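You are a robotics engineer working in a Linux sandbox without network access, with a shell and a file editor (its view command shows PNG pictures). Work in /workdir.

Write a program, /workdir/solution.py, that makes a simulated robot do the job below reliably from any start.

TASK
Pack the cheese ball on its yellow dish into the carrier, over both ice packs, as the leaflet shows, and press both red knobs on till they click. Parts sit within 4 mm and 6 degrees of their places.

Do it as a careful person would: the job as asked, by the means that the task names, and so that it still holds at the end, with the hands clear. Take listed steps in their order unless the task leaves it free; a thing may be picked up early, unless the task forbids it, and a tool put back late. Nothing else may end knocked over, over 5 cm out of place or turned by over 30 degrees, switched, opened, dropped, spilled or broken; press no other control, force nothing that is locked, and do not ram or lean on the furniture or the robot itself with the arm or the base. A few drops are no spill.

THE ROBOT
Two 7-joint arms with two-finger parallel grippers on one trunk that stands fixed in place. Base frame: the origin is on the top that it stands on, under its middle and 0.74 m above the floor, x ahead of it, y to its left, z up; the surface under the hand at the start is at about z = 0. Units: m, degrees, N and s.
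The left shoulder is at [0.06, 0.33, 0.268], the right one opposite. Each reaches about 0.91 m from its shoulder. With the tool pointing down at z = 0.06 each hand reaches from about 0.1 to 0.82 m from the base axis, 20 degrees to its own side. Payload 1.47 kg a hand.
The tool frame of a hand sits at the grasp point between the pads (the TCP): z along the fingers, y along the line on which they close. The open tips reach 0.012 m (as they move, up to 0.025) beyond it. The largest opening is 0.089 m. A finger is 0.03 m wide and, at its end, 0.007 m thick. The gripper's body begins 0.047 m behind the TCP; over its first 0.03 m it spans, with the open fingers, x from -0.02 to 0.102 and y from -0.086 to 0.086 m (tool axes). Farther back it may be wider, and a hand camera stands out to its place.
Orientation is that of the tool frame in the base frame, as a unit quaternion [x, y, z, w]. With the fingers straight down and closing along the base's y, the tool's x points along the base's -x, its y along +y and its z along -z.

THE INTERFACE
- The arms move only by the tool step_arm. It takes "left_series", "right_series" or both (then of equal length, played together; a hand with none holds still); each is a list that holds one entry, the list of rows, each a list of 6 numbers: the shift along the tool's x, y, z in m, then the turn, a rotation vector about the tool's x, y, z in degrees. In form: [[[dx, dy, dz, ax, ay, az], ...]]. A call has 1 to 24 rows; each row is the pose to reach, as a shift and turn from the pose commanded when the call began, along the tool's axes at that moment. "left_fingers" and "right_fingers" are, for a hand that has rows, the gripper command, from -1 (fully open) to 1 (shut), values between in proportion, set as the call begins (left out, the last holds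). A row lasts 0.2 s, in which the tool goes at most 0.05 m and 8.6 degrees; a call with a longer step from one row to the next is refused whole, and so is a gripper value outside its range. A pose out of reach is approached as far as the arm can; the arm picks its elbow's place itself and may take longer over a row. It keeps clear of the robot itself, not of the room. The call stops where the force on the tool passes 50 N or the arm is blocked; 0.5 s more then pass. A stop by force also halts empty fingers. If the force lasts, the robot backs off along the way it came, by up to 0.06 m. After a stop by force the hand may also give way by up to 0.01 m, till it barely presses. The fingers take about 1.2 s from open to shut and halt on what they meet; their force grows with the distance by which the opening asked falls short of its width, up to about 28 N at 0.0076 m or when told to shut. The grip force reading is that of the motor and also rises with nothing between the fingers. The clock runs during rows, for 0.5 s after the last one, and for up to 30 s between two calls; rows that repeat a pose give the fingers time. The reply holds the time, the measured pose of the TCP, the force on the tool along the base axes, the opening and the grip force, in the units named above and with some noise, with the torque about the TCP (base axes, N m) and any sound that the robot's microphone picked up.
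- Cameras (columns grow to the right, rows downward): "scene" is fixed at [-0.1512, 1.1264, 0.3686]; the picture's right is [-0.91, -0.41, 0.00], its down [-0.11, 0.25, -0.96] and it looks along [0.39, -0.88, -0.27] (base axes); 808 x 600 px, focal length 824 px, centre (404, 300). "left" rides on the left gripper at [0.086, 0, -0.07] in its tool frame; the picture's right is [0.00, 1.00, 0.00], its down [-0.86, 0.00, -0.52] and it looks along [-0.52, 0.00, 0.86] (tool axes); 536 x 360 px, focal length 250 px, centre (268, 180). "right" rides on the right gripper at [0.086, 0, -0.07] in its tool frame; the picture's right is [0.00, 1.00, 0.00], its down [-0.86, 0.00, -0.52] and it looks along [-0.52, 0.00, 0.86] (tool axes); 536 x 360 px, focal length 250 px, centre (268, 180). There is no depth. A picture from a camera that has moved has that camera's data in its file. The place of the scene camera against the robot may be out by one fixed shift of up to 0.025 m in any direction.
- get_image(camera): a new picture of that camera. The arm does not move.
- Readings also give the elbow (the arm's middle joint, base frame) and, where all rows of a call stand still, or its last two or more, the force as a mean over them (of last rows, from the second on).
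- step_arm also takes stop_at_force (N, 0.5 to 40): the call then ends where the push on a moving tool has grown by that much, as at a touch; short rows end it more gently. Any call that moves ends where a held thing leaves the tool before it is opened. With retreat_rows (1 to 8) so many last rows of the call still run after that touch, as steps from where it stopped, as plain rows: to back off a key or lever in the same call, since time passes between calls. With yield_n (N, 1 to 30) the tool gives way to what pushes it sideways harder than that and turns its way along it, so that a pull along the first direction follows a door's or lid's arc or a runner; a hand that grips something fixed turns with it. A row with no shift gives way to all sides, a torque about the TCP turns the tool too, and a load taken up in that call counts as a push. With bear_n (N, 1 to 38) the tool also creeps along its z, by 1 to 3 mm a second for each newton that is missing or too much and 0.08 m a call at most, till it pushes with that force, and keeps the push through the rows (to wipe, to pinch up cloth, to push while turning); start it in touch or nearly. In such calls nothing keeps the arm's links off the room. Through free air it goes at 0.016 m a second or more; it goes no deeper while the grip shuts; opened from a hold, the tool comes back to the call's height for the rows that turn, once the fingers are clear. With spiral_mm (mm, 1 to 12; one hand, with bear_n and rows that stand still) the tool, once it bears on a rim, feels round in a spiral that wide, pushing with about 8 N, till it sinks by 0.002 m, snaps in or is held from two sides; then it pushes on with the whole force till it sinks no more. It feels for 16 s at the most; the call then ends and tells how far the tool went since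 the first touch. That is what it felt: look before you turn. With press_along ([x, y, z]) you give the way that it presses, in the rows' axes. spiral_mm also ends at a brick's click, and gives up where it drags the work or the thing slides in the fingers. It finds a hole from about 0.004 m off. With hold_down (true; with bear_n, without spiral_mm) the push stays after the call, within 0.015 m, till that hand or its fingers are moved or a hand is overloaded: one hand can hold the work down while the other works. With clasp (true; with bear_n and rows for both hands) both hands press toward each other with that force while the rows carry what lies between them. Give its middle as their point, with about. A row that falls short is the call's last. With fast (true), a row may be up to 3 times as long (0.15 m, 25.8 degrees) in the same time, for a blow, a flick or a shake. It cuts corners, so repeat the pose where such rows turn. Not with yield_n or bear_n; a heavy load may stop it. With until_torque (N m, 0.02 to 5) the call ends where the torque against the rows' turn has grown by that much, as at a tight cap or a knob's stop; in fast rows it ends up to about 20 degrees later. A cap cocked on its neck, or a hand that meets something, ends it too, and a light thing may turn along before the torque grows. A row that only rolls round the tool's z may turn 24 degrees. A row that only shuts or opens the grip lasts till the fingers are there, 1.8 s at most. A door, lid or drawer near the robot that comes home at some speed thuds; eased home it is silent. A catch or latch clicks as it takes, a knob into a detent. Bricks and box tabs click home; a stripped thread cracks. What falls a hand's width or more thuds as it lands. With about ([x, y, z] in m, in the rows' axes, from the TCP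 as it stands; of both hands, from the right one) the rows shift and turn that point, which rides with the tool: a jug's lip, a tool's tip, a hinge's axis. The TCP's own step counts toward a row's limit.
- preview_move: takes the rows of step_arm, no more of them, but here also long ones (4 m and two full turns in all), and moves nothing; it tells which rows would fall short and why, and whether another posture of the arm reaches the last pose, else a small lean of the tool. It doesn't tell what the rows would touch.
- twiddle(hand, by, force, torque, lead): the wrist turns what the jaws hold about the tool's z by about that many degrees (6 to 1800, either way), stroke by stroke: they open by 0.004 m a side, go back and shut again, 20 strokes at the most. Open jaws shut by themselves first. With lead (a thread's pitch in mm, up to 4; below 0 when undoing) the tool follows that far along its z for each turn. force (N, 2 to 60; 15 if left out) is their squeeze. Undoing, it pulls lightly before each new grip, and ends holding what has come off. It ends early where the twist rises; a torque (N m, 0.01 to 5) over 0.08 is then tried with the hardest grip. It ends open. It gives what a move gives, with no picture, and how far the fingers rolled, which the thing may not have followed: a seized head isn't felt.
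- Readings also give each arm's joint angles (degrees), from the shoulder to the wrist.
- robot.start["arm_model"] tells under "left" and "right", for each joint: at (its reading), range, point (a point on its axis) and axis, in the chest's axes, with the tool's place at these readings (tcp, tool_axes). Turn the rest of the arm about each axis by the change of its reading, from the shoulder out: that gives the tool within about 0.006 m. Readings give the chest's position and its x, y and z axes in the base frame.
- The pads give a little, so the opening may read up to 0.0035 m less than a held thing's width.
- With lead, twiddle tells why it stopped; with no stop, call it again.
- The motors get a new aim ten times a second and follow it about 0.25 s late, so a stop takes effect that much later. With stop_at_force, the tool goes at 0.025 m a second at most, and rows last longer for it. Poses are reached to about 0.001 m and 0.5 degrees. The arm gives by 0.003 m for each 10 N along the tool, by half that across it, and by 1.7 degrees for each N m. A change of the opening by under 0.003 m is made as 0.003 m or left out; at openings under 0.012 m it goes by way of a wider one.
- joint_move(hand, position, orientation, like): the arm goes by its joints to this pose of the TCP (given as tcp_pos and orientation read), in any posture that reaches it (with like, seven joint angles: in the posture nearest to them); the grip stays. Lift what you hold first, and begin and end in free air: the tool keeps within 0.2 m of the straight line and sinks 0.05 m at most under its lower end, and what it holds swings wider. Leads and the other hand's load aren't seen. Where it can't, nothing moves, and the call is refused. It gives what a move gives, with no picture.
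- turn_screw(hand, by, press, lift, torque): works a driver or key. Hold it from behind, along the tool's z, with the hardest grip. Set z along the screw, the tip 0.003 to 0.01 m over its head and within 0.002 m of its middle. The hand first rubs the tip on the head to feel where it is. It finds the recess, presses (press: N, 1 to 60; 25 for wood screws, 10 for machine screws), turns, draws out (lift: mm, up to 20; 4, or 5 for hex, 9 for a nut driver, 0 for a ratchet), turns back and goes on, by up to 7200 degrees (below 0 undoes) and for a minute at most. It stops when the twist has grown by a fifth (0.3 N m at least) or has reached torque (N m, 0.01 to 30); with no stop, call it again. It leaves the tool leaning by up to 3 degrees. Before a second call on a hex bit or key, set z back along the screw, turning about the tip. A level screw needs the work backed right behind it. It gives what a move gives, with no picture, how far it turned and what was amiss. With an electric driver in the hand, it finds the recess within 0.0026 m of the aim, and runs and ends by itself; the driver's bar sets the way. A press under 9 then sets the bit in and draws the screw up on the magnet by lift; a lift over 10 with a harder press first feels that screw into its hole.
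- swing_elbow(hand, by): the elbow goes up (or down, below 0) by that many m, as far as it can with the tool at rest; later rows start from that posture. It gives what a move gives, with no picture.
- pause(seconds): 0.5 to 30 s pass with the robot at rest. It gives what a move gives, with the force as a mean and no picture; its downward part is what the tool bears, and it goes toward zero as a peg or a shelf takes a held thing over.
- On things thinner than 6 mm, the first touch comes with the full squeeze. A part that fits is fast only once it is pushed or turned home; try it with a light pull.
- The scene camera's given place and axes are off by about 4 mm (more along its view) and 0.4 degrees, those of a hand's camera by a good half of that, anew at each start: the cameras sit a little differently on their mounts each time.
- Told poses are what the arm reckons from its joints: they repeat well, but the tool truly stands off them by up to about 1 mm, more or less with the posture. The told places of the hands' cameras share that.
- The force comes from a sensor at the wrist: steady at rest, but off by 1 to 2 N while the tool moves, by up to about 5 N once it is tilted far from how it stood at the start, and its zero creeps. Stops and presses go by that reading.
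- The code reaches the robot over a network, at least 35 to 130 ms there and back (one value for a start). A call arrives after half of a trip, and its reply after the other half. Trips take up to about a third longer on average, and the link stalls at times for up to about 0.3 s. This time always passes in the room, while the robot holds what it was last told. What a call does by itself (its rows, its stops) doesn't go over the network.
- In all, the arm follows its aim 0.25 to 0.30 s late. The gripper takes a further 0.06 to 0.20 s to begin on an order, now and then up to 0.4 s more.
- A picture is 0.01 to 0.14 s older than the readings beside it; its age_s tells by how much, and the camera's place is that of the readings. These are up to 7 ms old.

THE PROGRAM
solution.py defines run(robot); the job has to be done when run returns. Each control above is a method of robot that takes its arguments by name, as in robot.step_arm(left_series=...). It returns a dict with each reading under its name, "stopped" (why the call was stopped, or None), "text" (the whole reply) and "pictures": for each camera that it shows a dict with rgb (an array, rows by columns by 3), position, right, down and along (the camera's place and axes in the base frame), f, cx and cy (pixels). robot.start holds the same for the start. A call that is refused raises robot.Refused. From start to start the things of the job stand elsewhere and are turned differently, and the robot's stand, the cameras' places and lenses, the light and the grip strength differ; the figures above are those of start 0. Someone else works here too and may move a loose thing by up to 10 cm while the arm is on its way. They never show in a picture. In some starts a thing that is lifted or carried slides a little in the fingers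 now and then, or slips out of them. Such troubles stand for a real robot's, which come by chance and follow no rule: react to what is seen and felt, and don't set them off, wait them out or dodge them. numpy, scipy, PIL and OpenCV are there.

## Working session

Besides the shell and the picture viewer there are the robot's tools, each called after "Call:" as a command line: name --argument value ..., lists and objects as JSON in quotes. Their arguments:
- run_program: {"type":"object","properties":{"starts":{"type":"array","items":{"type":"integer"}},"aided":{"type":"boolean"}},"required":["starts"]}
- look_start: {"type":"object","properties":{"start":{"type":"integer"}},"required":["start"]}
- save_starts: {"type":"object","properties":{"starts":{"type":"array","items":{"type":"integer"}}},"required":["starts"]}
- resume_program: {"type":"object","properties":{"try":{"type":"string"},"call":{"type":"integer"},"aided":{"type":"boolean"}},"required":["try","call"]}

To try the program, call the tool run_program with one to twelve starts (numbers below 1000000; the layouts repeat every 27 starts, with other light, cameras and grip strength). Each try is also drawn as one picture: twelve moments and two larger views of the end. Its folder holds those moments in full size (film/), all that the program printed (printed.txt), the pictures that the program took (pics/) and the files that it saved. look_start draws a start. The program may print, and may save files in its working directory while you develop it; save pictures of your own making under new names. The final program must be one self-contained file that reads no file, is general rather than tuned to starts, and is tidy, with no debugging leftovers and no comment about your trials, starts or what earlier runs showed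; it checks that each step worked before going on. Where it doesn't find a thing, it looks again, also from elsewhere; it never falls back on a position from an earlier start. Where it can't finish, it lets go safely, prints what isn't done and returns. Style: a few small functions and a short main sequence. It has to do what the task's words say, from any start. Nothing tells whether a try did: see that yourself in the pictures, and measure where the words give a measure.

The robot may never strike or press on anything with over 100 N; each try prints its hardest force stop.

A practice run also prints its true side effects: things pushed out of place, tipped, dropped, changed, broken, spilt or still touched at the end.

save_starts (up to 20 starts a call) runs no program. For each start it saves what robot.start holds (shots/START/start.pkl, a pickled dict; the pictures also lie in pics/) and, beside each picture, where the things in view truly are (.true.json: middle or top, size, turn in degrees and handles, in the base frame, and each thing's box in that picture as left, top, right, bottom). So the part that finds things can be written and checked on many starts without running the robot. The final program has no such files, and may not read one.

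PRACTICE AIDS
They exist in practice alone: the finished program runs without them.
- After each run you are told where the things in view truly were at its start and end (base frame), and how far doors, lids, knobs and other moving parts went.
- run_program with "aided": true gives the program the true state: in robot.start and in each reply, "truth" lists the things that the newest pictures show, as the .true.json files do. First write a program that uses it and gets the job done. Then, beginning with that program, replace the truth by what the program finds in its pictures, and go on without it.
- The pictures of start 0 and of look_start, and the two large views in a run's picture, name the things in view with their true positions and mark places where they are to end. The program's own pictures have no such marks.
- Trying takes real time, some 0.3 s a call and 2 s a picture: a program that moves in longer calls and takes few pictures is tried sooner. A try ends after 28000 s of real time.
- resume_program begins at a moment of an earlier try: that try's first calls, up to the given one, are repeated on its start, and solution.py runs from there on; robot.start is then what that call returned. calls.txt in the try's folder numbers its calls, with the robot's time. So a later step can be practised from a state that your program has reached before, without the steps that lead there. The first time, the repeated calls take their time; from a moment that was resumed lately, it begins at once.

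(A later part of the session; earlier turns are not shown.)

```bash
cd /workdir && cat src/e_see.py src/f_cell.py
```

```text
# ---------------------------------------------------------------- seeing

# For each colour: the mix of R, G and B that shows its edges, its hue and how far that may be off.
COLOURS = {"teal": ((-1, .5, .5), 186, 11), "blue": ((-1, 0, 1), 209, 11),
           "red": ((1, -.5, -.5), 3, 10), "yellow": ((.5, .5, -1), 44, 7)}
# Faint tints, which have no hue to go by: the dome's clear wall, and teal that is seen through it.
TINTS = {"clear": (-1, 0, 1), "misty": (-1, 2, -1)}
# How far a pose may be expected to be off: shifts in m, then turns in rad.
CAMERA_SPREAD = np.array([.002, .002, .002, .004, .004, .004])
ANYWHERE = np.array([.03, .03, .0003, .001, .001, .3])
RESTING = np.array([.008, .008, .0003, .001, .001, .02])
SET_DOWN = np.array([.003, .003, .003, .02, .03, .03])
ASKEW = np.array([.01, .01, .003, .03, .03, .1])
TUMBLED = np.array([.03, .03, .02, .2, .2, .3])
IN_HAND = np.array([.002, .0003, .0007, .005, .012, .005])
SLIDING = np.array([.0015, .0003, .006, .005, .08, .005])
FIXED = np.full(6, 1e-6)
MOUNT = pose(.0857, 0, -.0705, yaw=90, roll=-31.12)      # a hand camera in its tool's frame
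TABLE_WIDTH = 1.18
CELL = .004
GRID = np.moveaxis(np.mgrid[-.1:.9:CELL, -.9:.9:CELL, 0:1], 0, -1)[:, :, 0]


def finger_blocks(opening):
    side, tip = opening / 2, tip_reach(opening)
    finger = [*block((-.0165, .0165), (side - .002, side + .010), [tip + .002]),
              *block((-.0165, .0165), (side - .002, side + .016), [tip - .055])]
    knuckle = block((-.021, .021), (side - .008, side + .04), (tip - .048, -.065))
    return [np.array(corners) * (1, s, 1) for corners in (finger, knuckle) for s in (1, -1)]


def sample(image, pixels, border=0):
    x, y = np.float32(pixels[..., 0]), np.float32(pixels[..., 1])
    return cv2.remap(image, x, y, cv2.INTER_LINEAR, borderValue=border)


class View:
    """A white-balanced picture with its camera, and the fingers that hide part of it."""

    def __init__(self, picture, arm):
        rgb = picture["rgb"].astype(np.float32) + 1
        _, saturation, value = cv2.split(cv2.cvtColor(rgb / 256, cv2.COLOR_RGB2HSV))
        grey = rgb[(saturation < .3) & (value > .25)]
        if len(grey):
            rgb /= np.median(grey / grey.mean(1, keepdims=True), 0)
        self.rgb, self.side, self.tool, self.layers = cv2.GaussianBlur(rgb, (0, 0), .7), arm.side, arm.at, {}
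        self.focal, self.centre = picture["f"], np.array([picture["cx"], picture["cy"]]) - .5
        self.camera, self.error = arm.at @ MOUNT, np.zeros(6)
        self.hidden = np.zeros(rgb.shape[:2], np.uint8)
        self.cover(finger_blocks(arm.opening), arm.at)

    def pixels(self, points):
        """Pixels of points that are given in the camera's frame."""
        return self.centre + self.focal * points[..., :2] / np.maximum(points[..., 2:], .005)

    def hide(self, part):
        self.cover([corners for _, corners in part.kind.pieces], part.frame)

    def cover(self, blocks, frame):
        for corners in blocks:
            hull = cv2.convexHull(self.pixels(carry(inv(self.camera) @ frame, corners)).astype(np.int32))
            cv2.fillConvexPoly(self.hidden, hull, 1)
            cv2.polylines(self.hidden, [hull], True, 1, 5)

    def layer(self, colour):
        """A picture that is high on this colour, and the mask of the pixels that have it."""
        if colour not in self.layers:
            if colour in COLOURS:
                mix, wanted, slack = COLOURS[colour]
                hue, saturation, value = cv2.split(cv2.cvtColor(self.rgb / 256, cv2.COLOR_RGB2HSV))
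                mask = (np.abs(wrap(hue - wanted)) < slack) & (saturation > .3) & (value > .06)
                self.layers[colour] = self.rgb @ np.float32(mix) / 150, mask.astype(np.float32)
            elif colour in TINTS:
                self.layers[colour] = cv2.GaussianBlur(self.rgb @ np.float32(TINTS[colour]), (0, 0), 1.2) / 30, None
            else:
                self.layers[colour] = np.log(self.rgb[..., :2].sum(2) + 20) * (-1 if colour == "hole" else 1), None
        return self.layers[colour]

    def slopes_on(self, colour, height):
        """A colour's sharp edges on a level plane as gradients of like strength; NaN out of sight."""
        image, mask = self.layer(colour)
        spots = self.pixels(carry(inv(self.camera), GRID + (0, 0, height)))
        flat = sample(image if mask is None else mask, spots, np.nan)
        flat[sample(self.hidden, spots, 1) > 0] = np.nan
        slopes = np.array(np.gradient(flat))
        if mask is None:
            slopes -= [cv2.medianBlur(np.nan_to_num(slope), 5) for slope in slopes]
        return slopes / (np.hypot(*slopes) + (.04 if mask is None else .2))


def edge_map(views, colour, height):
    slopes = np.array([view.slopes_on(colour, height) for view in views])
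    return np.nansum(slopes, 0) / np.sqrt(np.maximum(np.isfinite(slopes).sum(0), 1))


def outline(view, pieces):
    """Visible points on the outlines of pieces in the camera's frame: (colour, points, pixels, normals)."""
    hulls = []
    for colour, corners in pieces:
        spots = view.pixels(corners)
        order = cv2.convexHull(spots.astype(np.float32), returnPoints=False).ravel()
        if colour == "hole":        # one sees through it only where its two rims overlap
            order = (order + len(corners) // 2) % len(corners)
        sides = np.roll(spots[order], -1, 0) - spots[order]
        lengths = np.linalg.norm(sides, axis=1) + 1e-9
        normals = np.c_[sides[:, 1], -sides[:, 0]] / lengths[:, None]
        if corners[:, 2].min() > .02 and len(order) > 2:
            hulls.append((colour, corners[order], np.sum(spots[order] * normals, 1), lengths, normals))
    for hull in hulls:
        colour, corners, _, lengths, normals = hull
        along = np.interp(np.arange(1, lengths.sum(), 2.5), np.r_[0, lengths.cumsum()], np.arange(len(lengths) + 1))
        side, share = along.astype(int), (along % 1)[:, None]
        points = corners[side] * (1 - share) + np.roll(corners, -1, 0)[side] * share
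        spots, normals = view.pixels(points), normals[side]
        seen = np.all((spots > 3) & (spots < np.array(view.hidden.shape[::-1]) - 4), 1) & (colour != "cover")
        seen[seen] = view.hidden[spots[seen, 1].astype(int), spots[seen, 0].astype(int)] == 0
        for other in hulls:
            if other is not hull and other[0] in (colour, "cover"):
                outside = ((spots + 2 * normals) @ other[4].T - other[2]).max(1)
                seen &= outside > (3 if other[0] == "cover" else 0)
        if seen.any():
            yield colour, points[seen], spots[seen], normals[seen]


def edge_offsets(view, colour, spots, normals, reach):
    """How far along each normal the colour ends, in pixels; NaN where it shows no edge."""
    steps = np.arange(-reach - 3, reach + 4)
    lines = spots[:, None] + steps[:, None] * normals[:, None]
    image, mask = view.layer(colour)
    profile = sample(image, lines, np.nan)
    fall = np.nan_to_num(profile[:, 1:-3] - profile[:, 3:-1])
    merit = fall * np.exp(-.5 * (steps[2:-2] / reach) ** 2) * (sample(view.hidden, lines, 1)[:, 2:-2] == 0)
    if mask is not None:
        share = sample(mask, lines)
        merit *= share[:, :-4] - share[:, 4:] > .4
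    best = merit[:, 1:-1].argmax(1) + 1
    before, peak, after, chosen = (a[np.arange(len(spots)), best + k]
                                   for a, k in ((fall, -1), (fall, 0), (fall, 1), (merit, 0)))
    fine = np.clip((after - before) / np.maximum(4 * peak - 2 * before - 2 * after, 1e-6), -1, 1)
    return np.where((chosen > 0) & (peak > .035), steps[2:-2][best] + fine, np.nan)


def edge_equations(view, error, part, change, screens, reach):
    """For points on a part's outline: how far their edges lie off, and how they move with camera and part."""
    room = inv(view.camera @ nudge(error))
    pivot = room @ (view.tool if part.held else pose()) @ part.pivot() @ nudge(change)
    placed = pivot @ inv(part.pivot()) @ part.frame
    pieces = [(colour, carry(placed, corners)) for colour, corners in part.kind.pieces]
    for screen in screens:
        placed = room @ (view.tool @ screen.frame if screen.held else screen.frame)
        pieces += [("cover", carry(placed, corners)) for colour, corners in screen.kind.pieces if colour != "clear"]
    for colour, points, spots, normals in outline(view, pieces):
        pull = view.focal / points[:, 2:] * np.c_[normals, -np.sum(normals * points[:, :2], 1) / points[:, 2]]
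        yield (edge_offsets(view, colour, spots, normals, reach), -np.c_[pull, np.cross(points, pull)],
               np.c_[pull @ pivot[:3, :3], np.cross(points - pivot[:3, 3], pull) @ pivot[:3, :3]])


def fit(views, spreads, screens=(), reaches=(10, 6, 3, 2), mount=CAMERA_SPREAD):
    """Moves parts (the keys of spreads) till their outlines lie on the edges in the views.

    The errors of the cameras' places are found along with them. Screens are parts that may hide
    the others, foremost first. Returns for each part the share of its outline that lies on an edge,
    along its ends or along its sides, whichever is less.
    """
    slots = {key: slice(6 * i, 6 * i + 6) for i, key in enumerate([*spreads, "left", "right"])}
    spread = np.concatenate([*spreads.values(), mount, mount])
    values = np.zeros(len(spread))
    for reach in reaches:
        misses, slopes, owners = [np.zeros(0)], [np.zeros((0, len(values)))], []
        for part, view in ((part, view) for part in spreads for view in (views[-1:] if part.held else views)):
            before = list(itertools.takewhile(lambda screen: screen is not part, screens))
            for miss, by_camera, by_part in edge_equations(view, values[slots[view.side]], part,
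                                                           values[slots[part]], before, reach):
                misses.append(miss)
                slopes.append(np.zeros((len(miss), len(values))))
                slopes[-1][:, slots[part]], slopes[-1][:, slots[view.side]] = by_part, by_camera
                owners += [part] * len(miss)
        misses, slopes = np.nan_to_num(np.concatenate(misses), nan=1e4), np.vstack(slopes)
        step = np.zeros(len(values))
        for scale in np.geomspace(reach, max(reach / 5, .6), 5):
            weights = .2 / (1 + ((misses - slopes @ step) / scale) ** 2) ** 2
            step = np.linalg.solve(slopes.T @ (slopes * weights[:, None]) + np.diag(spread ** -2),
                                   slopes.T @ (weights * misses) - values / spread ** 2)
        values = values + step
    for view in views:
        view.error = values[slots[view.side]]
    shares = {}
    for part in spreads:
        part.frame = part.pivot() @ nudge(values[slots[part]]) @ inv(part.pivot()) @ part.frame
        own = np.array([owner is part for owner in owners], bool)
        hits = np.abs(misses - slopes @ step)[own] < 1.3
        ends = np.argmax(np.abs(slopes[own, slots[part]][:, :2]), 1) == 0
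        shares[part] = min(hits.sum() / (12 if part.kind is KNOB else 50),
                           *((hits[side].sum() + 3) / (side.sum() + 3) for side in (ends, ~ends)))
    return shares


def guesses(views, kind, count, allowed, height=0.0):
    """Level poses at this height at which the footprint of a part matches the views best."""
    colour = kind.pieces[0][0]
    field = edge_map(views, colour, height + kind.level)
    bulge = cv2.GaussianBlur(-np.gradient(field[0], axis=0) - np.gradient(field[1], axis=1), (0, 0), 1)
    footprint = [corners[np.abs(corners[:, 2] - kind.level) < .05] for name, corners in kind.pieces if name == colour]
    yaws = {20: [0], 180: range(0, 180, 5), 360: range(-12, 13, 3)}[kind.period]
    half = int(np.linalg.norm(np.vstack(footprint)[:, :2], axis=1).max() / CELL) + 2
    scores = []
    for yaw in yaws:
        stamp = np.zeros((2 * half + 1,) * 2, np.float32)
        for corners in footprint:
            spots = (carry(pose(yaw=yaw), corners)[:, 1::-1] / CELL + half) * 16
            cv2.fillConvexPoly(stamp, cv2.convexHull(spots.astype(np.int32)), 1, shift=4)
        scores.append(cv2.filter2D(bulge, -1, stamp, borderType=cv2.BORDER_CONSTANT))
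    best, turned = np.max(scores, 0), np.argmax(scores, 0)
    peaks = np.argwhere((best == cv2.dilate(best, np.ones((9, 9)))) & (best > .4))
    frames = (pose(*GRID[i, j, :2], height, yaws[turned[i, j]])
              for i, j in sorted(peaks, key=lambda peak: -best[tuple(peak)]))
    return list(itertools.islice(filter(allowed, frames), count))


def detect(views, kind, count, allowed):
    """Up to so many parts of this kind that show on the table, the clearest first."""
    shares = {}
    for frame in guesses(views, kind, 6, allowed):
        shares.update(fit(views, {Part(kind, frame): ANYWHERE}))
    found, least = [], .02 if kind is KNOB else .045
    for part in sorted(shares, key=shares.get, reverse=True):
        if shares[part] > .42 and all(apart(part.frame, other.frame) > least for other in found):
            found.append(part)
    return found[:count]


def attitudes(kind, askew):
    """The poses from which to try how a part lies, as seen from where it would stand upright."""
    if kind is KNOB:
        return [KNOB.rests[0], KNOB.rests[2]] + [pose(yaw=yaw) @ KNOB.rests[1] for yaw in range(0, 360, 45)]
    tilts = [(0, 0), (15, 0), (-15, 0), (0, 18), (0, -18), (0, 90)] if askew else [(0, 0)]
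    return [pose(z=kind.level, pitch=pitch, roll=roll) @ pose(z=-kind.level) for pitch, roll in tilts]


def print_side(views, frame):
    """Positive if an ice pack in this frame has its print on its top face, negative if on the other."""
    face, votes = np.moveaxis(np.mgrid[-.045:.045:.0015, -.016:.016:.002, 0:1], 0, -1)[:, :, 0], 0.0
    for view in views:
        eye = (inv(frame) @ view.camera)[:3, 3] - (0, 0, .0106)
        spots = view.pixels(carry(inv(view.camera) @ frame, face + (0, 0, .0212 * (eye[2] > 0))))
        pale = sample(view.rgb[..., 0] / view.rgb[..., 2], spots, np.nan)
        pale[sample(view.hidden, spots, 1) > 0] = np.nan
        detail = np.abs(pale[4:] + pale[:-4] - 2 * pale[2:-2])
        if np.isfinite(detail).mean() > .3:
            votes += eye[2] / np.linalg.norm(eye) * np.clip(np.log(np.nanmedian(detail) / .015 + 1e-6), -1, 1)
    return votes


def identify(views, kind, allowed):
    """The part of this kind that shows best in close views, however it lies, or None."""
    shares = {}
    for height in (0, .005, .025, .045, .065) if views else ():
        for frame, attitude in itertools.product(guesses(views, kind, 3, allowed, height), attitudes(kind, height > 0)):
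            part = Part(kind, frame @ attitude, askew=height > 0)
            spread = {part: TUMBLED if part.askew else ANYWHERE}
            share = fit(views, spread, (), (20, 14, 10, 6))[part] > .08 and fit(views, spread)[part]
            if share > .42 and allowed(part.middle()) and (part.middle()[2, 3] > kind.level + .005) == part.askew:
                shares[part] = share - .1 * part.askew
    best = max(shares, key=shares.get, default=None)
    if best and kind is PACK and print_side(views, best.frame) < 0:
        best.frame = best.frame @ rolled(180)
    return best


def table_edges(views):
    """Where the table top ends, as dark lines show it: its far edge, and its right and left edges."""
    def darkness(slope):
        return maximum_filter1d(np.maximum(np.convolve(slope, [1, 1, 0, -1, -1], "same"), 0), 3)
    slopes = edge_map(views, "white", 0)
    xs, ys, width = GRID[:, 0, 0], GRID[0, :, 1], round(TABLE_WIDTH / CELL)
    lines = darkness(slopes[1, (xs > 0) & (xs < .65)].mean(0))
    right = np.argmax(lines[:-width] * lines[width:] * (ys[:-width] < -.42) * (ys[width:] > .35))
    lines = darkness(slopes[0, :, right:right + width].mean(1))
    return xs[np.argmax(lines * (xs > .6))], ys[right], ys[right + width]


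# ---------------------------------------------------------------- the workplace

TABLE = box((-9, 9), (-9, 9), (-1, 0))
POLE = np.vstack([beads((0, 0, 0), (0, 0, .06), .045), beads((-.07, 0, .09), (.04, 0, .09), .025),
                  beads((0, 0, .1), (-.14, 0, .65), .022)])
ALOOF = .022        # a move that comes nearer than this to the other arm's limbs is refused
GLANCE = PARKED - (0, 0, 0, 0, 0, 22, 0)
ASIDE = np.array([80, -17, 22, 56, 0, 155, 0.0])        # folded back, out of the other arm's way
# Further places from which the right hand can look; the left hand takes their mirror images.
LOOKOUTS = [pose(.35, -.15, .42, 90) @ DOWN, pose(.3, -.45, .42, 135) @ DOWN, pose(.4, -.25, .35, 0) @ DOWN]


def furniture(far, right, left):
    """The walls along two of the table's edges, and the counter with the microwave beside the third."""
    return [box((far - .015, 9), (-9, 9), (-1, 9)), box((-9, 9), (-9, right + .015), (-1, 9)),
            box((far - .63, 9), (left - .02, 9), (-1, .17)), box((far - .54, 9), (left + .1, 9), (0, .47))]


def of_kind(kind, parts):
    return [part for part in parts if part.kind is kind]


class Cell:
    """The arms, the room, and what is known of the parts."""

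    def __init__(self, robot):
        self.arms = [Arm(robot, side) for side in ("left", "right")]
        self.room, self.edges, self.leaflet, self.base, self.loose = [], None, None, None, []
        # The seats that are still to be filled and those that are, as parts in the base's frame.
        self.todo, self.packed = [Part(kind, seat) for kind in ORDER for seat in kind.seats], []
        self.clicks = 0

    def contents(self):
        return [Part(seat.kind, self.base.frame @ seat.frame) for seat in self.packed]

    def seat_of(self, part):
        """The free seat in which a part sits, or None."""
        for seat, frame in itertools.product(of_kind(part.kind, self.todo), part.twins()):
            home = self.base.frame @ seat.frame
            if (apart(frame, home) < .005 and -.015 < (frame - home)[2, 3] < .0037
                    and gap(frame, home)[1] < (30 if part.kind is KNOB else 3.5)):
                return seat
        return None

    def book(self, part):
        """Counts a part as packed if it sits in a free seat, and tells whether it does."""
        seat = self.seat_of(part)
        if seat:
            self.todo.remove(seat)
            self.packed.append(seat)
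            self.loose = [other for other in self.loose if other is not part]
        return bool(seat)

    def space(self, arm, part=None, at_base=False):
        """What an arm has to keep clear of; its fingers may go to the part and to the base that it works on."""
        carrier = [self.base] + self.contents() if self.base else []
        work = (carrier if at_base else []) + [other for other in self.loose if other is part]
        rest = [other for other in carrier + self.loose if other not in work]
        other = self.arms[arm is self.arms[0]]
        column, *limbs = other.spheres(other.joints)
        return dict(solid=self.room + [b for each in rest for b in each.boxes()],
                    work=[TABLE] + [b for each in work for b in each.boxes()],
                    robot=np.vstack([np.vstack([POLE, column]) + (0, 0, 0, .01), np.vstack(limbs) + (0, 0, 0, ALOOF)]))

    def on_table(self, frame, margin=0.0):
        far, right, left = self.edges
        return margin - .06 < frame[0, 3] < far - margin and right + margin < frame[1, 3] < left - margin

    def park(self):
        for arm in self.arms:
            arm.travel([PARKED], self.space(arm))

    def make_way(self):
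        """Folds the parked arms back where the walls leave room for that; tells whether one has moved."""
        idle = [arm for arm in self.arms if gap(arm.at, arm.tool(PARKED))[0] < .01
                and arm.clearance(ASIDE[None], self.space(arm))[0] > .01]
        for arm in idle:
            arm.travel([ASIDE], self.space(arm))
        return bool(idle)

    def overviews(self):
        """Parks both arms and yields ever more pictures of the table."""
        self.park()
        views = []
        for arm in self.arms:
            if arm.opening < WIDE_OPEN - .005:
                arm.set_fingers(WIDE_OPEN)
            for posture in (GLANCE, PARKED):
                arm.swing(posture)
                views.append(arm.look())
        yield views
        for lookout in LOOKOUTS:
            for arm in self.arms:
                cost, run = arm.station([arm.mirror @ lookout @ arm.mirror], self.space(arm))
                if cost < 1:
                    arm.travel(run, self.space(arm))
                    views.append(arm.look())
                    self.park()
            yield views

    def find_room(self, views):
        """Finds the leaflet and the table's edges, once; tells whether they are known."""
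        self.leaflet = self.leaflet or next(iter(detect(views, LEAFLET, 1, lambda frame: True)), None)
        if self.leaflet:
            for view in views:
                view.hide(self.leaflet)
            self.edges = self.edges or table_edges(views)
            self.room = furniture(*self.edges) + self.leaflet.boxes()
        return bool(self.leaflet)

    def find_base(self, views):
        found = detect(views, CLOSED if of_kind(DOME, self.packed) else BASE, 1, self.on_table)
        if found and self.base:
            self.base.frame = min(found[0].twins(), key=lambda frame: gap(frame, self.base.frame)[1])
        elif found:
            self.base = found[0]
        return bool(found)

    def find_loose(self, views):
        """Finds the parts that are still to be packed; tells whether all of them show."""
        for view, part in itertools.product(views, [self.base, *self.contents()]):
            view.hide(part)
        self.loose = [part for kind in ORDER if of_kind(kind, self.todo)
                      for part in detect(views, kind, len(of_kind(kind, self.todo)), self.on_table)]
        return len(self.loose) == len(self.todo)

    def survey(self, thorough=False):
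        """Finds the room, the base and the loose parts, looking from more places while some do not show."""
        for views in itertools.islice(self.overviews(), thorough, None):
            views = copy.deepcopy(views)
            if self.find_room(views):
                shows = self.find_base(views)
                if self.base and self.find_loose(views) and shows:
                    return
        if not self.base:
            raise Trouble("the carrier's base is nowhere to be seen")

    def close_views(self, kind, place):
        """Pictures of a place from close by and from up to three sides, by the arm that gets there best."""
        top, stands = kind.beads(pose())[:, 2].max(), []
        for arm, yaw, height in itertools.product(self.arms, range(0, 360, 30), (.09, .15, .22)):
            tool = pose(*place[:2, 3], top + height, yaw) @ DOWN @ pose(x=.02)
            cost, run = arm.station([tool, arm.top_of(tool)], self.space(arm))
            if cost < np.inf:
                stands.append((cost + 9 * height, arm, yaw, run))
        stands.sort(key=lambda stand: stand[0])
        views, yaws = [], []
        for cost, arm, yaw, run in stands:
            if len(views) == 3 or cost > stands[0][0] + 1.8:
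                break
            if arm is stands[0][1] and all(abs(wrap(yaw - other)) > 45 for other in yaws):
                arm.travel(run[::-1], self.space(arm))
                views.append(arm.look())
                views[-1].hide(self.leaflet)
                yaws.append(yaw)
        self.park()
        return views

    def inspect(self, kind, place, allowed):
        """Takes a close look at a place and returns the part of this kind that lies there, if one does."""
        views = self.close_views(kind, place)
        part = identify(views, kind, lambda frame: allowed(frame) and apart(frame, place) < .16)
        if part and apart(part.frame, self.base.frame) < .15:
            base = Part(GUIDE, self.base.frame)
            if fit(views, {base: RESTING}, [part])[base] > .42:
                self.base.frame = base.frame
            part.askew |= bool(self.seat_of(part))
        return part

    def search(self, kind, places):
        """Looks closely how the parts of a kind lie: where they seem to be, else at these places or on the base."""
        seen, found, visited, count = of_kind(kind, self.loose), [], [], len(of_kind(kind, self.todo))

        def new(frame):
            return all(apart(frame, part.middle()) > .02 for part in found + of_kind(kind, self.contents()))

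        for place in [part.frame for part in seen] + places + [self.base.frame]:
            if len(found) < count and new(place) and all(apart(place, other) > .02 for other in visited):
                visited.append(place)
                found += filter(None, [self.inspect(kind, place, new)])
        found += [part for part in seen if new(part.middle())]
        self.loose = [part for part in self.loose if part not in seen] + found[:count]

    def free_spots(self, kind):
        """Poses on the table where a part could be set down, the roomiest and most central first."""
        obstacles = self.space(self.arms[0])["solid"] + [box((-9, .15), (-9, 9), (-1, 1))]
        spots = []
        for x, y, yaw in itertools.product(np.arange(.2, .55, .04), np.arange(-.5, .51, .04),
                                           range(0, kind.period, 45)):
            room = box_distance(kind.beads(pose(x, y, 0, yaw))[:, :3], obstacles).min()
            if room > .025 and self.on_table(pose(x, y), .12):
                spots.append((abs(y) - 4 * min(room, .1), x, y, yaw))
        return [pose(x, y, 0, yaw) for _, x, y, yaw in sorted(spots)]
```

```bash
cd /workdir && cat src/g_job.py; cat dev/mk.sh; cat dev/hook.py
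```

```text
# ---------------------------------------------------------------- planning

NEAR = .03      # the height over a part, or over its place, from which the last look is taken
PLAY = .029     # the play between the open fingers and a part on the table
SNUG = .012     # the same for a part that lies close to something else


@dataclass
class Berth:
    """Where a part is taken up or put down, with the postures at cruising height and just above it."""
    cost: float
    frame: np.ndarray = None
    postures: np.ndarray = None
    seat: np.ndarray = None     # the same frame as seen from the base, if it is a seat
    opening: float = 0.0


@dataclass
class Transfer:
    cost: float
    arm: Arm
    part: Part
    hold: Hold
    source: Berth
    goal: Berth


def vantage(tool, kind):
    """The pose over a seat from which the base is seen well."""
    return pose(*kind.back * tool[:2, 0], kind.lift) @ tool


def berth(arm, kind, hold, places, space, play):
    """The one of these places (frame, seat) at which the arm stands best with this hold."""
    best, load, opening = Berth(np.inf), kind.beads(inv(hold.tool)), min(hold.width + play, .075)
    tips = block((-.015, .015), (-opening / 2, opening / 2), [tip_reach(hold.width)])
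    for frame, seat in places:
        tool = frame @ hold.tool
        if tilt_of(tool) < 110 or abs(tool[2, 1]) > .6 or carry(tool, tips)[:, 2].min() < 0:
            continue
        hover = raised(tool, kind.lift) if seat is None else vantage(tool, kind)
        cost, run = arm.station([tool, hover, arm.top_of(hover, load)], space, opening)
        if cost + 3 * abs(tool[2, 1]) < best.cost:
            best = Berth(cost + 3 * abs(tool[2, 1]), frame, run[:0:-1], seat, opening)
    return best


def source_of(cell, arm, part, hold):
    """Where the arm stands best to take up a part with this hold, its fingers well open if there is room."""
    if part.held:
        return Berth(0 if arm.held is part else np.inf)
    places, options = [(frame, None) for frame in part.twins()], [(0, PLAY, False), (1, SNUG, False)]
    if part.askew:      # the fingers may have to reach into the carrier
        options.append((5, part.kind.slack, True))
    for extra, play, at_base in options:
        source = berth(arm, part.kind, hold, places, cell.space(arm, part, at_base), play)
        if source.cost < np.inf:
            return replace(source, cost=source.cost + extra)
    return Berth(np.inf)


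def ways_to_take(cell, parts):
    """The ways in which one of these parts can be taken up, as transfers without a goal, the plainest first."""
    ways = [(arm, part, hold) for part in parts for arm in cell.arms
            for hold in ([Hold(0, inv(part.frame), arm.width)] if part.held else part.kind.holds())]
    for arm, part, hold in sorted(ways, key=lambda way: way[2].cost):
        source = source_of(cell, arm, part, hold)
        if source.cost < np.inf:
            yield Transfer(hold.cost + source.cost, arm, part, hold, source, None)


def cheapest(cell, ways, places):
    """The easiest transfer to one of these places, or None."""
    best, seats = None, places[0][1] is not None
    for way in ways:
        if best and way.hold.cost > best.cost:
            break
        kind, space = way.part.kind, cell.space(way.arm, way.part, at_base=seats)
        goal = berth(way.arm, kind, way.hold, places, space, kind.slack if seats else PLAY)
        if way.cost + goal.cost < (best.cost if best else np.inf):
            best = replace(way, cost=way.cost + goal.cost, goal=goal)
    return best


def detour(cell, part, seats):
    """A transfer to a free spot on the table from which the part can get a step further, or None."""
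    kind, ways, later = part.kind, list(ways_to_take(cell, [part])), copy.copy(cell)
    later.loose = [other for other in cell.loose if other is not part]
    for (rank, rest), spot in itertools.product(enumerate(kind.rests), later.free_spots(kind)[:20]):
        level = Part(kind, spot).twins()
        transfer = cheapest(cell, ways, [(frame @ rest, None) for frame in level])
        onward = [(frame @ kind.rests[rank > 1], None) for frame in level] if rank else seats
        if transfer and cheapest(later, ways_to_take(later, [Part(kind, transfer.goal.frame)]), onward):
            return transfer
    return None


def plan(cell, parts, by_table=False):
    """The next transfer of one of these parts: to a seat, or else by way of the table."""
    kind = parts[0].kind
    seats = [(cell.base.frame @ seat.frame @ pose(yaw=yaw), seat.frame @ pose(yaw=yaw))
             for seat in of_kind(kind, cell.todo) for yaw in kind.turns]
    ready = [part for part in parts if part.held or (tilt_of(part.frame) < 45 and not part.askew)]
    transfer = None if by_table else cheapest(cell, ways_to_take(cell, ready), seats)
    if not (transfer and transfer.cost < 2) and cell.make_way():
        return plan(cell, parts, by_table)
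    for part in parts:
        transfer = transfer or detour(cell, part, seats)
    if not transfer:
        raise Trouble(f"the {kind.name} cannot be brought to its place")
    return transfer


# ---------------------------------------------------------------- handling

# Where a part is tried in turn, beside where its seat was seen, if it does not go down.
HOPS = [(0, 0), (.002, 0), (-.002, 0), (.001, .0017), (-.001, -.0017), (-.001, .0017), (.001, -.0017),
        (.004, 0), (-.004, 0)]


def follow(views, spreads, screens=(), reaches=(22, 14, 8, 5, 3, 2)):
    """Corrects the poses of parts from close by, and checks that they are about where they were."""
    before = {part: part.frame for part in spreads}
    shares = fit(views[-1:], spreads, screens, reaches)
    for part in spreads:
        if shares[part] < .25 or gap(part.frame, before[part])[0] > .025:
            part.frame = before[part]
            raise Trouble(f"the {part.kind.name} is not where it was")
    if len(views) > 1:
        fit(views, spreads, screens, (4, 3, 2))


def note_grip(arm):
    """Finds how a part sits in the fingers, and notes that for later."""
    view = arm.look()
    fit([view], {arm.held: IN_HAND}, (), (16, 8, 4, 2))
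    arm.gripped, arm.mount = arm.held.frame, MOUNT @ nudge(view.error)


def check_grip(arm):
    """Takes a picture and finds the held part's new pose if it has slid or swung in the fingers."""
    view, part, shares = arm.look(), arm.held, {}
    steady = copy.copy(view)
    steady.camera = view.tool @ arm.mount
    pivot = Part(part.kind, arm.gripped, held=True).pivot()
    for drop, swing in itertools.product((0, .008), (0,) if part.kind is KNOB else (0, -7, 7, -15, 15, -25, 25)):
        slid = Part(part.kind, pivot @ pose(z=-drop, pitch=swing) @ inv(pivot) @ arm.gripped, held=True)
        shares[slid] = fit([steady], {slid: SLIDING}, (), (12, 8, 4, 2), FIXED)[slid] - .1 * bool(drop or swing)
    best = max(shares, key=shares.get).frame
    shift, angle = gap(best, arm.gripped)
    part.frame = best if shift > .0015 or angle > 2 else arm.gripped
    return view


def leeway(arms, part):
    """The shift that takes a part off the foot of an arm, if it lies against one."""
    for arm in arms:
        away = part.kind.beads(part.frame)[:, :2] - arm.root[:2, 3]
        away = away[np.linalg.norm(away, axis=1).argmin()]
        if np.linalg.norm(away) < .085:
            return pose(*.012 * away / np.linalg.norm(away))
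    return pose()


def pick(cell, transfer):
    """Takes a part up, by sight, and checks that the fingers have it."""
    arm, part, hold, kind = transfer.arm, transfer.part, transfer.hold, transfer.part.kind
    part.frame, views = transfer.source.frame, []
    arm.set_fingers(transfer.source.opening)
    arm.travel(transfer.source.postures, cell.space(arm, part))
    for height in (kind.lift, NEAR):
        views.append(arm.look())
        follow(views, {part: ASKEW if part.askew else RESTING})
        tool = part.frame @ hold.tool
        near = pose(*-NEAR * tool[2, 1] * tool[:3, 1]) @ raised(tool, NEAR)
        if height > NEAR:
            arm.glide(raised(near, height - NEAR), near)
    if not arm.glide(near, tool, stride=.005, stop_at_force=8) or gap(arm.at, tool)[0] < .002:
        arm.set_fingers(0)
    if abs(arm.opening - hold.width) > .003:
        arm.set_fingers(transfer.source.opening)
        arm.glide(raised(tool, kind.lift))
        raise Trouble(f"the fingers missed the {kind.name}")
    away = leeway(cell.arms, part) @ arm.at
    cell.loose.remove(part)
    arm.held, arm.width, part.frame, part.held = part, hold.width, inv(hold.tool), True
    note_grip(arm)
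    arm.glide(raised(away, .003), raised(away, kind.lift), stride=.008)


def bring(cell, transfer):
    """Carries the held part over its goal; if it has swung in the fingers, the goal is chosen anew."""
    arm, part = transfer.arm, transfer.part
    for _ in range(3):
        arm.travel(transfer.goal.postures, cell.space(arm, at_base=transfer.goal.seat is not None))
        check_grip(arm)
        if gap(part.frame, inv(transfer.hold.tool))[1] < 6:
            return transfer.goal
        transfer = plan(cell, [part], by_table=transfer.goal.seat is None)
    raise Trouble(f"the {part.kind.name} keeps moving in the fingers")


def height_over(arm, frame):
    return (arm.at @ arm.held.frame - frame)[2, 3]


def lower(arm, frame, start=NEAR):
    """Lowers the held part to this frame till it touches."""
    tool = frame @ inv(arm.held.frame)
    arm.glide(raised(tool, start), raised(tool, -.01), stride=.002, stop_at_force=5)


def sink(arm, frame):
    """Lowers the held part into its seat, trying a little to each side if it does not go down."""
    start = NEAR
    for x, y in HOPS:
        lower(arm, frame @ pose(x - arm.held.kind.shy, y), start)
        if height_over(arm, frame) < .004:
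            return True
        start = height_over(arm, frame) + .005
        arm.glide(raised(arm.at, .005))
    return False


def thread(arm, frame):
    """Lowers the held knob onto its pin, feeling for the pin if it does not go on at once."""
    lower(arm, frame)
    for way in (dict(yield_n=1), dict(spiral_mm=4)):
        if height_over(arm, frame) > .006:
            arm.bear(8, 15, **way)
    return height_over(arm, frame) < .006


def release(arm, opening):
    kind = arm.let_go(opening).kind
    arm.glide(raised(arm.at, kind.lift), vantage(arm.at, kind), stride=.008)


def seat(cell, arm, goal):
    """Brings the held part down into its seat, by sight and by feel, and tells whether it went home."""
    part, base, views = arm.held, Part(GUIDE, cell.base.frame), []
    for height in (part.kind.lift, NEAR):
        views.append(check_grip(arm))
        follow(views, {part: IN_HAND, base: RESTING}, [part])
        tool = base.frame @ goal.seat @ inv(part.frame)
        if height > NEAR:
            arm.glide(raised(tool, height), raised(tool, NEAR), stop_at_force=5)
    cell.base.frame, arm.heard = base.frame, ""
    if (thread if part.kind is KNOB else sink)(arm, base.frame @ goal.seat):
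        return True
    arm.glide(raised(arm.at, .02), raised(tool, part.kind.lift), vantage(tool, part.kind))
    return False


def press(arm):
    """Presses straight down, harder each time till a click is heard, eases off, and tells whether one was."""
    def clicked():
        return "snap" in arm.heard or "click" in arm.heard
    for force in (12, 24, 37):
        if not clicked():
            arm.bear(force)
    arm.bear(2)
    return clicked()


def fasten(arm, opening):
    """Presses the held knob on and lets it go; if it has not clicked, presses on its head. Tells whether it did."""
    knob, clicked = arm.held, press(arm)
    release(arm, opening)
    if not clicked:
        head = pose(*carry(knob.frame, (0, 0, .022)), yaw_of(arm.at @ DOWN)) @ DOWN @ pose(z=-tip_reach(0))
        arm.set_fingers(0)
        arm.glide(raised(head, .02), raised(head, -.005), stride=.002, stop_at_force=5)
        clicked = press(arm)
        arm.glide(raised(arm.at, KNOB.lift))
    return clicked


def place(cell, transfer):
    """Puts the held part where the transfer leads, and books it as packed once it is seen or heard to be."""
    arm, part, kind, goal = transfer.arm, transfer.part, transfer.part.kind, bring(cell, transfer)
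    if goal.seat is None:
        lower(arm, goal.frame)
        release(arm, goal.opening)
        part.frame, part.askew = goal.frame, False
        cell.loose.append(part)
        return
    if not any(seat(cell, arm, goal) for _ in range(2)):
        raise Trouble(f"the {kind.name} does not go home")
    if kind is KNOB:
        cell.clicks += fasten(arm, goal.opening)
        part.frame = cell.base.frame @ goal.seat
    else:
        release(arm, goal.opening)
        base, part.frame = Part(GUIDE, cell.base.frame), cell.base.frame @ goal.seat
        follow([arm.look()], {part: SET_DOWN, base: RESTING}, [part], (8, 5, 3, 2))
        cell.base.frame = base.frame
    if not cell.book(part):
        raise Trouble(f"the {kind.name} seems to sit off its place")


def move(cell, parts, by_table=False):
    """Takes one of these parts a step further; if it is left standing on its end, it is laid flat at once."""
    transfer = plan(cell, parts, by_table)
    if not transfer.part.held:
        pick(cell, transfer)
    place(cell, transfer)
    if tilt_of(transfer.part.frame) > 45 and transfer.part.middle()[2, 3] > .05:
        cell.park()
        move(cell, [transfer.part])


def put_aside(cell):
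    """Sets a part that is still held down on the table."""
    for arm in cell.arms:
        if arm.held:
            move(cell, [arm.held], by_table=True)


def pack(cell, kind):
    """Packs the parts of one kind; after a mishap it starts afresh, with a closer look at how they lie."""
    parts, mishaps = [], []
    for _ in range(16):
        try:
            put_aside(cell)
            cell.survey(thorough=len(mishaps) > 3)
            if mishaps or not of_kind(kind, cell.loose):
                cell.search(kind, [part.frame for part in parts])
            if mishaps and not isinstance(mishaps[-1], Slip) and kind is not KNOB:
                for part in of_kind(kind, cell.loose):
                    cell.book(part)
            parts = of_kind(kind, cell.loose) or parts
            if of_kind(kind, cell.loose):
                move(cell, [part for part in parts if part.askew] or parts)
            elif of_kind(kind, cell.todo):
                raise Trouble(f"the {kind.name} is nowhere to be seen")
        except Trouble as trouble:
            print(f"Trying again: {trouble}.")
            mishaps.append(trouble)
        if not of_kind(kind, cell.todo):
            return
    raise Trouble(f"the {kind.name} could not be packed")


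def withdraw(cell):
    """Sets down what is still held, on a free spot or else right below the hand, and parks the arms."""
    for attempt in range(4):
        try:
            for arm in cell.arms:
                if arm.held and attempt > 1:
                    arm.glide(raised(arm.at, -arm.at[2, 3]), stop_at_force=5)
                    release(arm, arm.width + SNUG)
            put_aside(cell)
            cell.park()
            return
        except Trouble as trouble:
            print(f"Trying again: {trouble}.")
    print("The arms could not be parked.")


def run(robot):
    cell = Cell(robot)
    try:
        for kind in ORDER:
            pack(cell, kind)
        print("The carrier is packed;", "both knobs have clicked." if cell.clicks == 2 else "a knob has not clicked.")
    except Trouble as trouble:
        print(f"Giving up: {trouble}. Not packed: {', '.join(seat.kind.name for seat in cell.todo)}.")
    withdraw(cell)
#!/bin/bash
# mk.sh [dev [drops-dict]]
cd /workdir; if [ "$1" = dev ]; then cat src/[a-g]_*.py dev/hook.py > solution.py; else cat src/[a-g]_*.py > solution.py; fi
if [ -n "$2" ]; then echo "_DROPS=$2" >> solution.py; cat dev/drop.py >> solution.py; fi
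python -m py_compile solution.py && wc -l solution.py

# ---- dev hooks
import pickle as _pk, traceback as _tb
_LOG=open('log.txt','w')
def log(*a):
    print(*a,file=_LOG); _LOG.flush()
np.set_printoptions(precision=4,suppress=True,linewidth=200)
_KN={'carrier base':'base','ice pack':'ice pack','carrier shelf':'shelf','cheese ball dish':'dish','carrier dome':'dome','locking knob':'knob','leaflet':'leaflet'}
_MID={'base':.0305,'ice pack':.011,'shelf':.018,'dish':.047,'dome':.068,'knob':.011}
class Spy:
    def __init__(s,robot): s._r=robot; s.start=robot.start; s.Refused=robot.Refused; s.n=0; s.shots=[]; s.fits=[]; s.slides=[]; s.idents=[]; s.last=robot.start; s.truth=None
    def __getattr__(s,name):
        f=getattr(s._r,name)
        def g(**k):
            s.n+=1
            try: r=f(**k)
            except s.Refused as e:
                log(s.n,name,'REFUSED',e,{a:b for a,b in k.items() if 'series' not in a}); raise
            side=k.get('hand') or k.get('camera') or ('left' if 'left_series' in k else 'right')
            if name=='get_image':
                log(s.n,name,side,'shot',len(s.shots)); s.truth=r.get('truth')
                s.shots.append(dict(n=s.n,side=side,pic=dict(r['pictures'][side]),truth=r.get('truth'),rd={a:b for a,b in s.last.items() if a not in('pictures','text','truth','arm_model')}))
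                return r
            s.last=r
            if name=='pause': return r
            extra=[l[:110] for l in r['text'].split('\n') if not l.startswith(('hardest','stops so','left_','right_','clock','chest','left joints','right joints','head pan','truth'))]
            dq=np.abs(np.array(k['like'])-r[side+'_joint angles']).max().round(1) if 'like' in k else ''
            if 'like' in k:
                e=[chain(np.array(q,float))[3][0] for q in (k['like'],r[side+'_joint angles'])]; dq=f"{dq} de {1000*np.linalg.norm(e[0]-e[1]):.0f}"
            log(s.n,f"{r['clock']:.1f}",name[:4],side[0],r[side+'_tcp_pos'],*(('q',np.round(r[side+'_joint angles']).astype(int).tolist(),dq) if 'like' in k else ()),'F',r[side+'_wrist_force'],*(('M',r[side+'_wrist_torque'],'w',r[side+'_gripper_width'],r[side+'_finger_force']) if 'like' not in k else ()),{a:(round(b,3) if isinstance(b,float) else b) for a,b in k.items() if a not in('left_series','right_series','hand','position','orientation','like','press_along')} or '',extra or '')
            return r
        return g
    def dump(s):
        for sh in s.shots: sh['pic']['rgb']=cv2.imencode('.png',sh['pic']['rgb'])[1]
        _pk.dump((s.shots,s.fits),open('shots.pkl','wb')); _pk.dump(s.slides,open('slides.pkl','wb')); _pk.dump(s.idents,open('idents.pkl','wb'))
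_SPY=None
def _err(part,tool):
    fr=tool@part.frame if part.held else part.frame
    T=[t for t in _SPY.truth or () if _KN.get(t['name'])==part.kind.name]
    if not T: return ''
    c=carry(fr,(0,0,_MID[part.kind.name])); t=min(T,key=lambda t:np.linalg.norm(c-t['centre']))
    return f"err {np.round(1000*(c-t['centre']),1)} yaw {wrap(yaw_of(fr)-t['yaw'],180) if part.kind is not KNOB else 0:.1f} tilt {np.degrees(np.arccos(min(fr[2,2],1))):.1f}/{t.get('tilt')}"
_look=Arm.look
def _look2(self):
    v=_look(self); v.shot=len(_SPY.shots)-1; return v
Arm.look=_look2
_fit,_follow=fit,follow
def follow(views,spreads,screens=(),*aa):
    global fit
    def f2(views,spreads,screens=(),*a,**k):
        b={p:p.frame for p in spreads}; sh=_fit(views,spreads,screens,*a,**k)
        _SPY.fits.append(dict(shots=[v.shot for v in views],parts=[(p.kind.name,b[p],p.frame,p.held) for p in spreads]))
        for p in spreads:
            d=inv(b[p])@p.frame
            log(f"  FIT{len(_SPY.fits)-1} {p.kind.name}{' held' if p.held else ''} share {sh[p]:.2f} moved {np.round(1000*d[:3,3],1)} {np.round(Rotation.from_matrix(d[:3,:3]).as_rotvec(degrees=True),1)}",_err(p,views[-1].tool))
        return sh
    fit=f2
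    try: return _follow(views,spreads,screens,*aa)
    finally: fit=_fit
_cg,_ng=check_grip,note_grip
def _rel(shot,tool,part):
    sh=_SPY.shots[shot]; T=[t for t in sh['truth'] or () if _KN.get(t['name'])==part.kind.name]
    if not T: return None
    c=carry(tool@part.frame,(0,0,_MID[part.kind.name])); t=min(T,key=lambda t:np.linalg.norm(c-t['centre']))
    return carry(inv(tool),t['centre']),t.get('tilt')
def note_grip(arm):
    _ng(arm); arm.first=len(_SPY.shots)-1; arm.r0=_rel(arm.first,arm.at,arm.held)
def check_grip(arm):
    part=arm.held; b=part.frame; view=_cg(arm)
    r0,r1=arm.r0,_rel(view.shot,view.tool,part)
    _SPY.slides.append(dict(first=arm.first,shot=view.shot,kind=part.kind.name,gripped=arm.gripped,before=b,after=part.frame))
    ts=r0 and r1 and np.linalg.norm(r1[0]-r0[0])>.0025
    if ts or part.frame is not arm.gripped:
        d=gap(part.frame,arm.gripped); log('  SLID',part.kind.name,f'{1000*d[0]:.1f}mm {d[1]:.1f}deg shot',view.shot,'TRUE' if ts else '',np.round(1000*(r1[0]-r0[0]),1) if r0 and r1 else '','after',_err(part,view.tool))
    return view
_id=identify
def identify(views,kind,allowed):
    r=_id(views,kind,allowed); _SPY.idents.append(dict(shots=[v.shot for v in views],kind=kind.name))
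    log('  IDENT',kind.name,[v.shot for v in views],[(np.round(p.frame[:3,3],3).tolist(),p.askew,_err(p,None)) for p in filter(None,[r])]); return r
_lower=lower
def lower(arm,frame,*a,**k):
    _lower(arm,frame,*a,**k); log(f'  LOWER {arm.held.kind.name} above {1000*height_over(arm,frame):.1f}')
_thread=thread
def thread(arm,frame):
    r=_thread(arm,frame); log(f'  THREAD above {1000*height_over(arm,frame):.1f}',np.round(1000*(arm.at@arm.held.frame-frame)[:2,3],1)); return r
_plan=plan
def plan(cell,*a,**k):
    log('  SURVEY',[(p.kind.name,*np.round(p.frame[:2,3],3).tolist(),round(yaw_of(p.frame))) for p in [cell.base]+cell.loose],np.round(cell.edges,3) if len(cell.todo)==7 else '')
    t=_plan(cell,*a,**k); log('=====',t.part.kind.name,t.arm.side,'cost',round(t.cost,2),'lean',round(np.degrees(np.arctan2(t.hold.tool[2,0],-t.hold.tool[2,2]))),'x',round(t.hold.tool[0,3],3),'w',t.hold.width,'goal tilt',round(tilt_of(t.goal.frame)),'open',t.source.opening,'TO TABLE' if t.goal.seat is None else ''); return t
_print=print
def print(*a,**k):
    _print(*a,**k)
    if not k: _print('!!',*a,file=_LOG)
_run=run
def run(robot):
    global _SPY
    _SPY=Spy(robot)
    try: _run(_SPY)
    except Exception: log('!!',_tb.format_exc()); raise
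    finally: _SPY.dump()
```

```bash
cd /workdir && cat dev/t10.py; grep -n -i "leant\|blocked" runs/023_start220/log.txt | cut -c1-420; ls runs | tail -20
```

```text
# offline feasibility: MODE=all|pack|knob
exec(open('dev/sv.py').read())
import time,os
class FR:
    class Refused(Exception): pass
    def __init__(s,k): s.start=pickle.load(open(f'shots/{k}/start.pkl','rb'))
def truthparts(th):
    K={k.name:k for k in ORDER+(BASE,LEAFLET)}; K.update(pack=PACK)
    return [Part(K[n],pose(x,y,0,yaw)) for n,x,y,yaw in th]
MODE=os.environ.get('MODE','all')
def setup(k):
    V,th=survey(k); T=truthparts(th); cell=Cell(FR(k)); cell.find_room(copy.deepcopy(V))
    cell.base=[p for p in T if p.kind is BASE][0]; cell.loose=[p for p in T if p.kind in ORDER]
    for a in cell.arms:
        def swing(g,a=a): a.joints=g; a.at=a.tool(g)
        def glide(t,a=a,**k): a.joints=a.nearest(t,a.joints); a.at=t
        a.swing=swing; a.glide=glide; a.swing(PARKED)
    return cell
def step(cell,parts):
    tr=plan(cell,parts); a=tr.arm; p=tr.part
    a.opening=tr.source.opening; a.travel(tr.source.postures,cell.space(a,p)); cell.loose.remove(p); a.held=p; p.frame=inv(tr.hold.tool); p.held=True; a.opening=a.width=tr.hold.width
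    a.travel(tr.goal.postures,cell.space(a,at_base=tr.goal.seat is not None)); a.held=None; p.held=False; p.frame=tr.goal.frame; p.askew=False
    if tr.goal.seat is None: cell.loose.append(p)
    else: assert cell.book(p)
    cell.park()
    return f"{p.kind.name[-4:]}{'>T%d'%tilt_of(p.frame) if tr.goal.seat is None else ''}:{a.side[0]}{np.degrees(np.arcsin(tr.hold.tool[2,0])):.0f}/{tr.cost:.1f}"
def scatter(cell,p,rest,rg,lo,hi,gapmin):
    for _ in range(999):
        an=rg.uniform(0,6.28); r=rg.uniform(lo,hi); f=pose(*cell.base.frame[:2,3]+r*np.array([np.cos(an),np.sin(an)]),0,rg.uniform(0,360))@rest
        b=p.kind.beads(f); obs=cell.room+[x for q in cell.loose+[cell.base] if q is not p for x in q.boxes()]+[(cell.base.frame@pose(z=.02),np.array([.11,.085,.02]))]
        if box_distance(b[:,:3],obs).min()>gapmin and b[:,0].min()>.08 and min(np.hypot(b[:,0]-x,b[:,1]-y).min() for x,y in((.06,.33),(.06,-.33),(0,0)))>.08: p.frame=f; return
if __name__=='__main__':
  for k in map(int,sys.argv[1:]) if sys.argv[1:] else range(27):
    t0=time.time(); cell=setup(k); rg=np.random.default_rng(k+int(os.environ.get('SEED',0))); out=[]
    try:
        if MODE=='all':
            while cell.todo: out.append(step(cell,of_kind(cell.todo[0].kind,cell.loose)))
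        else:
            kind=PACK if MODE=='pack' else KNOB
            while len(of_kind(kind,cell.todo))>1 or cell.todo[0].kind is not kind:
                s=cell.todo[0]; cell.todo.remove(s); cell.packed.append(s); cell.loose.remove(of_kind(s.kind,cell.loose)[0])
            p=of_kind(kind,cell.loose)[0]; r=int(rg.integers(2,5)) if kind is PACK else int(rg.choice([0,1,1,1,2]))
            scatter(cell,p,kind.rests[r],rg,.09,.3 if kind is PACK else .2,.002)
            l=inv(cell.base.frame)@p.frame; out.append(f'rest{r} at {l[0,3]:.3f},{l[1,3]:.3f},{yaw_of(l):.0f}')
            while p in cell.loose and len(out)<6: out.append(step(cell,[p]))
    except Trouble as e: out.append('!!! '+str(e))
    print(k,' '.join(out),f'{time.time()-t0:.0f}s',flush=True)
328:306 460.7 step r [0.3954, -0.44, 0.0341] F [0.3, 0.0, -0.2] M [0.01, 0.0, 0.01] w 0.0504 0.1 {'stop_at_force': 8} ['the right forearm leant on something, up to 10 N']
022_start223
022_start224
022_start225
022_start226
022_start227
022_start228
023_start220
023_start224
023_start229
023_start230
023_start231
023_start232
023_start233
023_start234
023_start235
023_start236
023_start237
023_start238
024_start237
025_start218
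```

```bash
cd /workdir && sed -n 312,345p runs/023_start220/log.txt | cut -c1-330; grep -l -i "leant\|blocked" runs/*/log.txt
```

```text
294 438.7 join r [-0.0049, -0.1991, 0.6151] q [78, -18, 23, 56, 0, 155, -1] 2.2 de 3 F [0.1, 0.3, -0.3]  
  SURVEY [('base', 0.255, 0.061, 32), ('knob', 0.395, -0.448, 0)] 
===== knob right cost 4.66 lean -10 x -0.004 open 0.05 
===== knob right cost 4.66 lean -10 x -0.004 open 0.05 
295 442.3 step r [-0.0051, -0.1993, 0.6151] F [0.2, 0.3, -0.3] M [-0.03, -0.02, 0.0] w 0.0504 0.0 {'right_fingers': -0.124} 
296 444.1 join r [0.0487, -0.0955, 0.5845] q [36, -21, 33, 66, 10, 138, -22] 0.2 de 0 F [-0.1, 0.1, -0.2]  
297 445.7 join r [0.1974, -0.033, 0.5443] q [-6, -24, 44, 75, 19, 121, -44] 0.3 de 1 F [-0.3, 0.2, -0.5]  
298 447.4 join r [0.4115, -0.1734, 0.3842] q [-29, -27, 40, 110, 15, 89, -85] 3.8 de 12 F [0.2, 0.3, -0.2]  
299 449.0 join r [0.3943, -0.4442, 0.2107] q [-55, -32, 38, 145, 12, 56, -127] 4.3 de 16 F [0.1, 0.1, 0.0]  
300 454.5 step r [0.396, -0.4434, 0.0949] F [0.0, -0.1, -0.1] M [0.01, -0.03, 0.02] w 0.0504 0.0 {'stop_at_force': 8} 
302 get_image right shot 69
  FIT41 knob share 0.95 moved [-2.6  1.3  0. ] [-0.  0.  0.] err [0.3 0.8 0. ] yaw 0.0 tilt 0.0/0
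303 457.3 step r [0.3958, -0.4413, 0.0642] F [-0.2, -0.1, -0.1] M [0.02, -0.07, 0.02] w 0.0504 0.1  
305 get_image right shot 70
  FIT42 knob share 0.96 moved [-0.4  0.   0. ] [ 0.  0. -0.] err [0.2 1.2 0.1] yaw 0.0 tilt 0.0/0
  FIT43 knob share 0.94 moved [-0.6  0.   0. ] [ 0.  0. -0.] err [0.2 1.8 0.1] yaw 0.0 tilt 0.0/0
306 460.7 step r [0.3954, -0.44, 0.0341] F [0.3, 0.0, -0.2] M [0.01, 0.0, 0.01] w 0.0504 0.1 {'stop_at_force': 8} ['the right forearm leant on something, up to 10 N']
307 462.5 step r [0.3952, -0.4395, 0.034] F [0.2, 0.1, 0.1] M [0.01, -0.04, 0.02] w 0.0237 27.8 {'right_fingers': 1.0} 
309 get_image right shot 71
310 466.4 step r [0.3952, -0.4397, 0.0939] F [-0.1, 0.0, -0.3] M [0.01, -0.05, 0.01] w 0.0237 27.8  
311 467.7 join r [0.3948, -0.4398, 0.2108] q [-55, -32, 38, 145, 13, 56, -127] 1.1 de 4 F [-0.4, -0.1, -0.7]  
312 469.4 join r [0.3517, -0.1669, 0.2215] q [-15, -43, 43, 147, 24, 62, -145] 3.9 de 19 F [-0.4, -0.3, -0.5]  
313 471.1 join r [0.1385, -0.0118, 0.2106] q [20, -55, 52, 149, 39, 67, -167] 3.7 de 24 F [0.0, 0.3, -0.6]  
314 474.6 step r [0.1384, -0.0127, 0.1418] F [-0.2, 0.0, -0.2] M [0.02, -0.08, 0.03] w 0.0237 27.9 {'stop_at_force': 8} 
316 get_image right shot 72
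318 get_image right shot 73
  FIT44 knob held share 0.82 moved [0.5 0.  0.2] [ 0. -0.  0.] err [-1.4 -0.8  0.1] yaw 0.0 tilt 0.4/1
  FIT44 base share 0.72 moved [-3.5 -0.5  0. ] [-0.  -0.  -0.3] err [-1.7 -0.6 -0.5] yaw -0.4 tilt 0.0/0
319 479.2 step r [0.1345, -0.0137, 0.1109] F [-0.2, -0.1, -0.6] M [0.04, -0.08, 0.02] w 0.0237 27.7 {'stop_at_force': 5} 
321 get_image right shot 74
  FIT45 knob held share 0.86 moved [0.1 0.  0.1] [ 0. -0.  0.] err [-1.3 -1.1  0.3] yaw 0.0 tilt 0.3/0
  FIT45 base share 0.84 moved [0.2 0.  0. ] [-0.  -0.   0.1] err [-1.6 -0.4 -0.5] yaw -0.3 tilt 0.0/0
  FIT46 knob held share 0.89 moved [0.1 0.  0.1] [ 0. -0.  0.] err [-1.3 -1.1  0.4] yaw 0.0 tilt 0.3/0
  FIT46 base share 0.78 moved [-0.  -0.1  0. ] [-0. -0. -0.] err [-1.6 -0.5 -0.4] yaw -0.3 tilt 0.0/0
runs/005_start9/log.txt
runs/010_start0/log.txt
runs/023_start220/log.txt
runs/025_start218/log.txt
```

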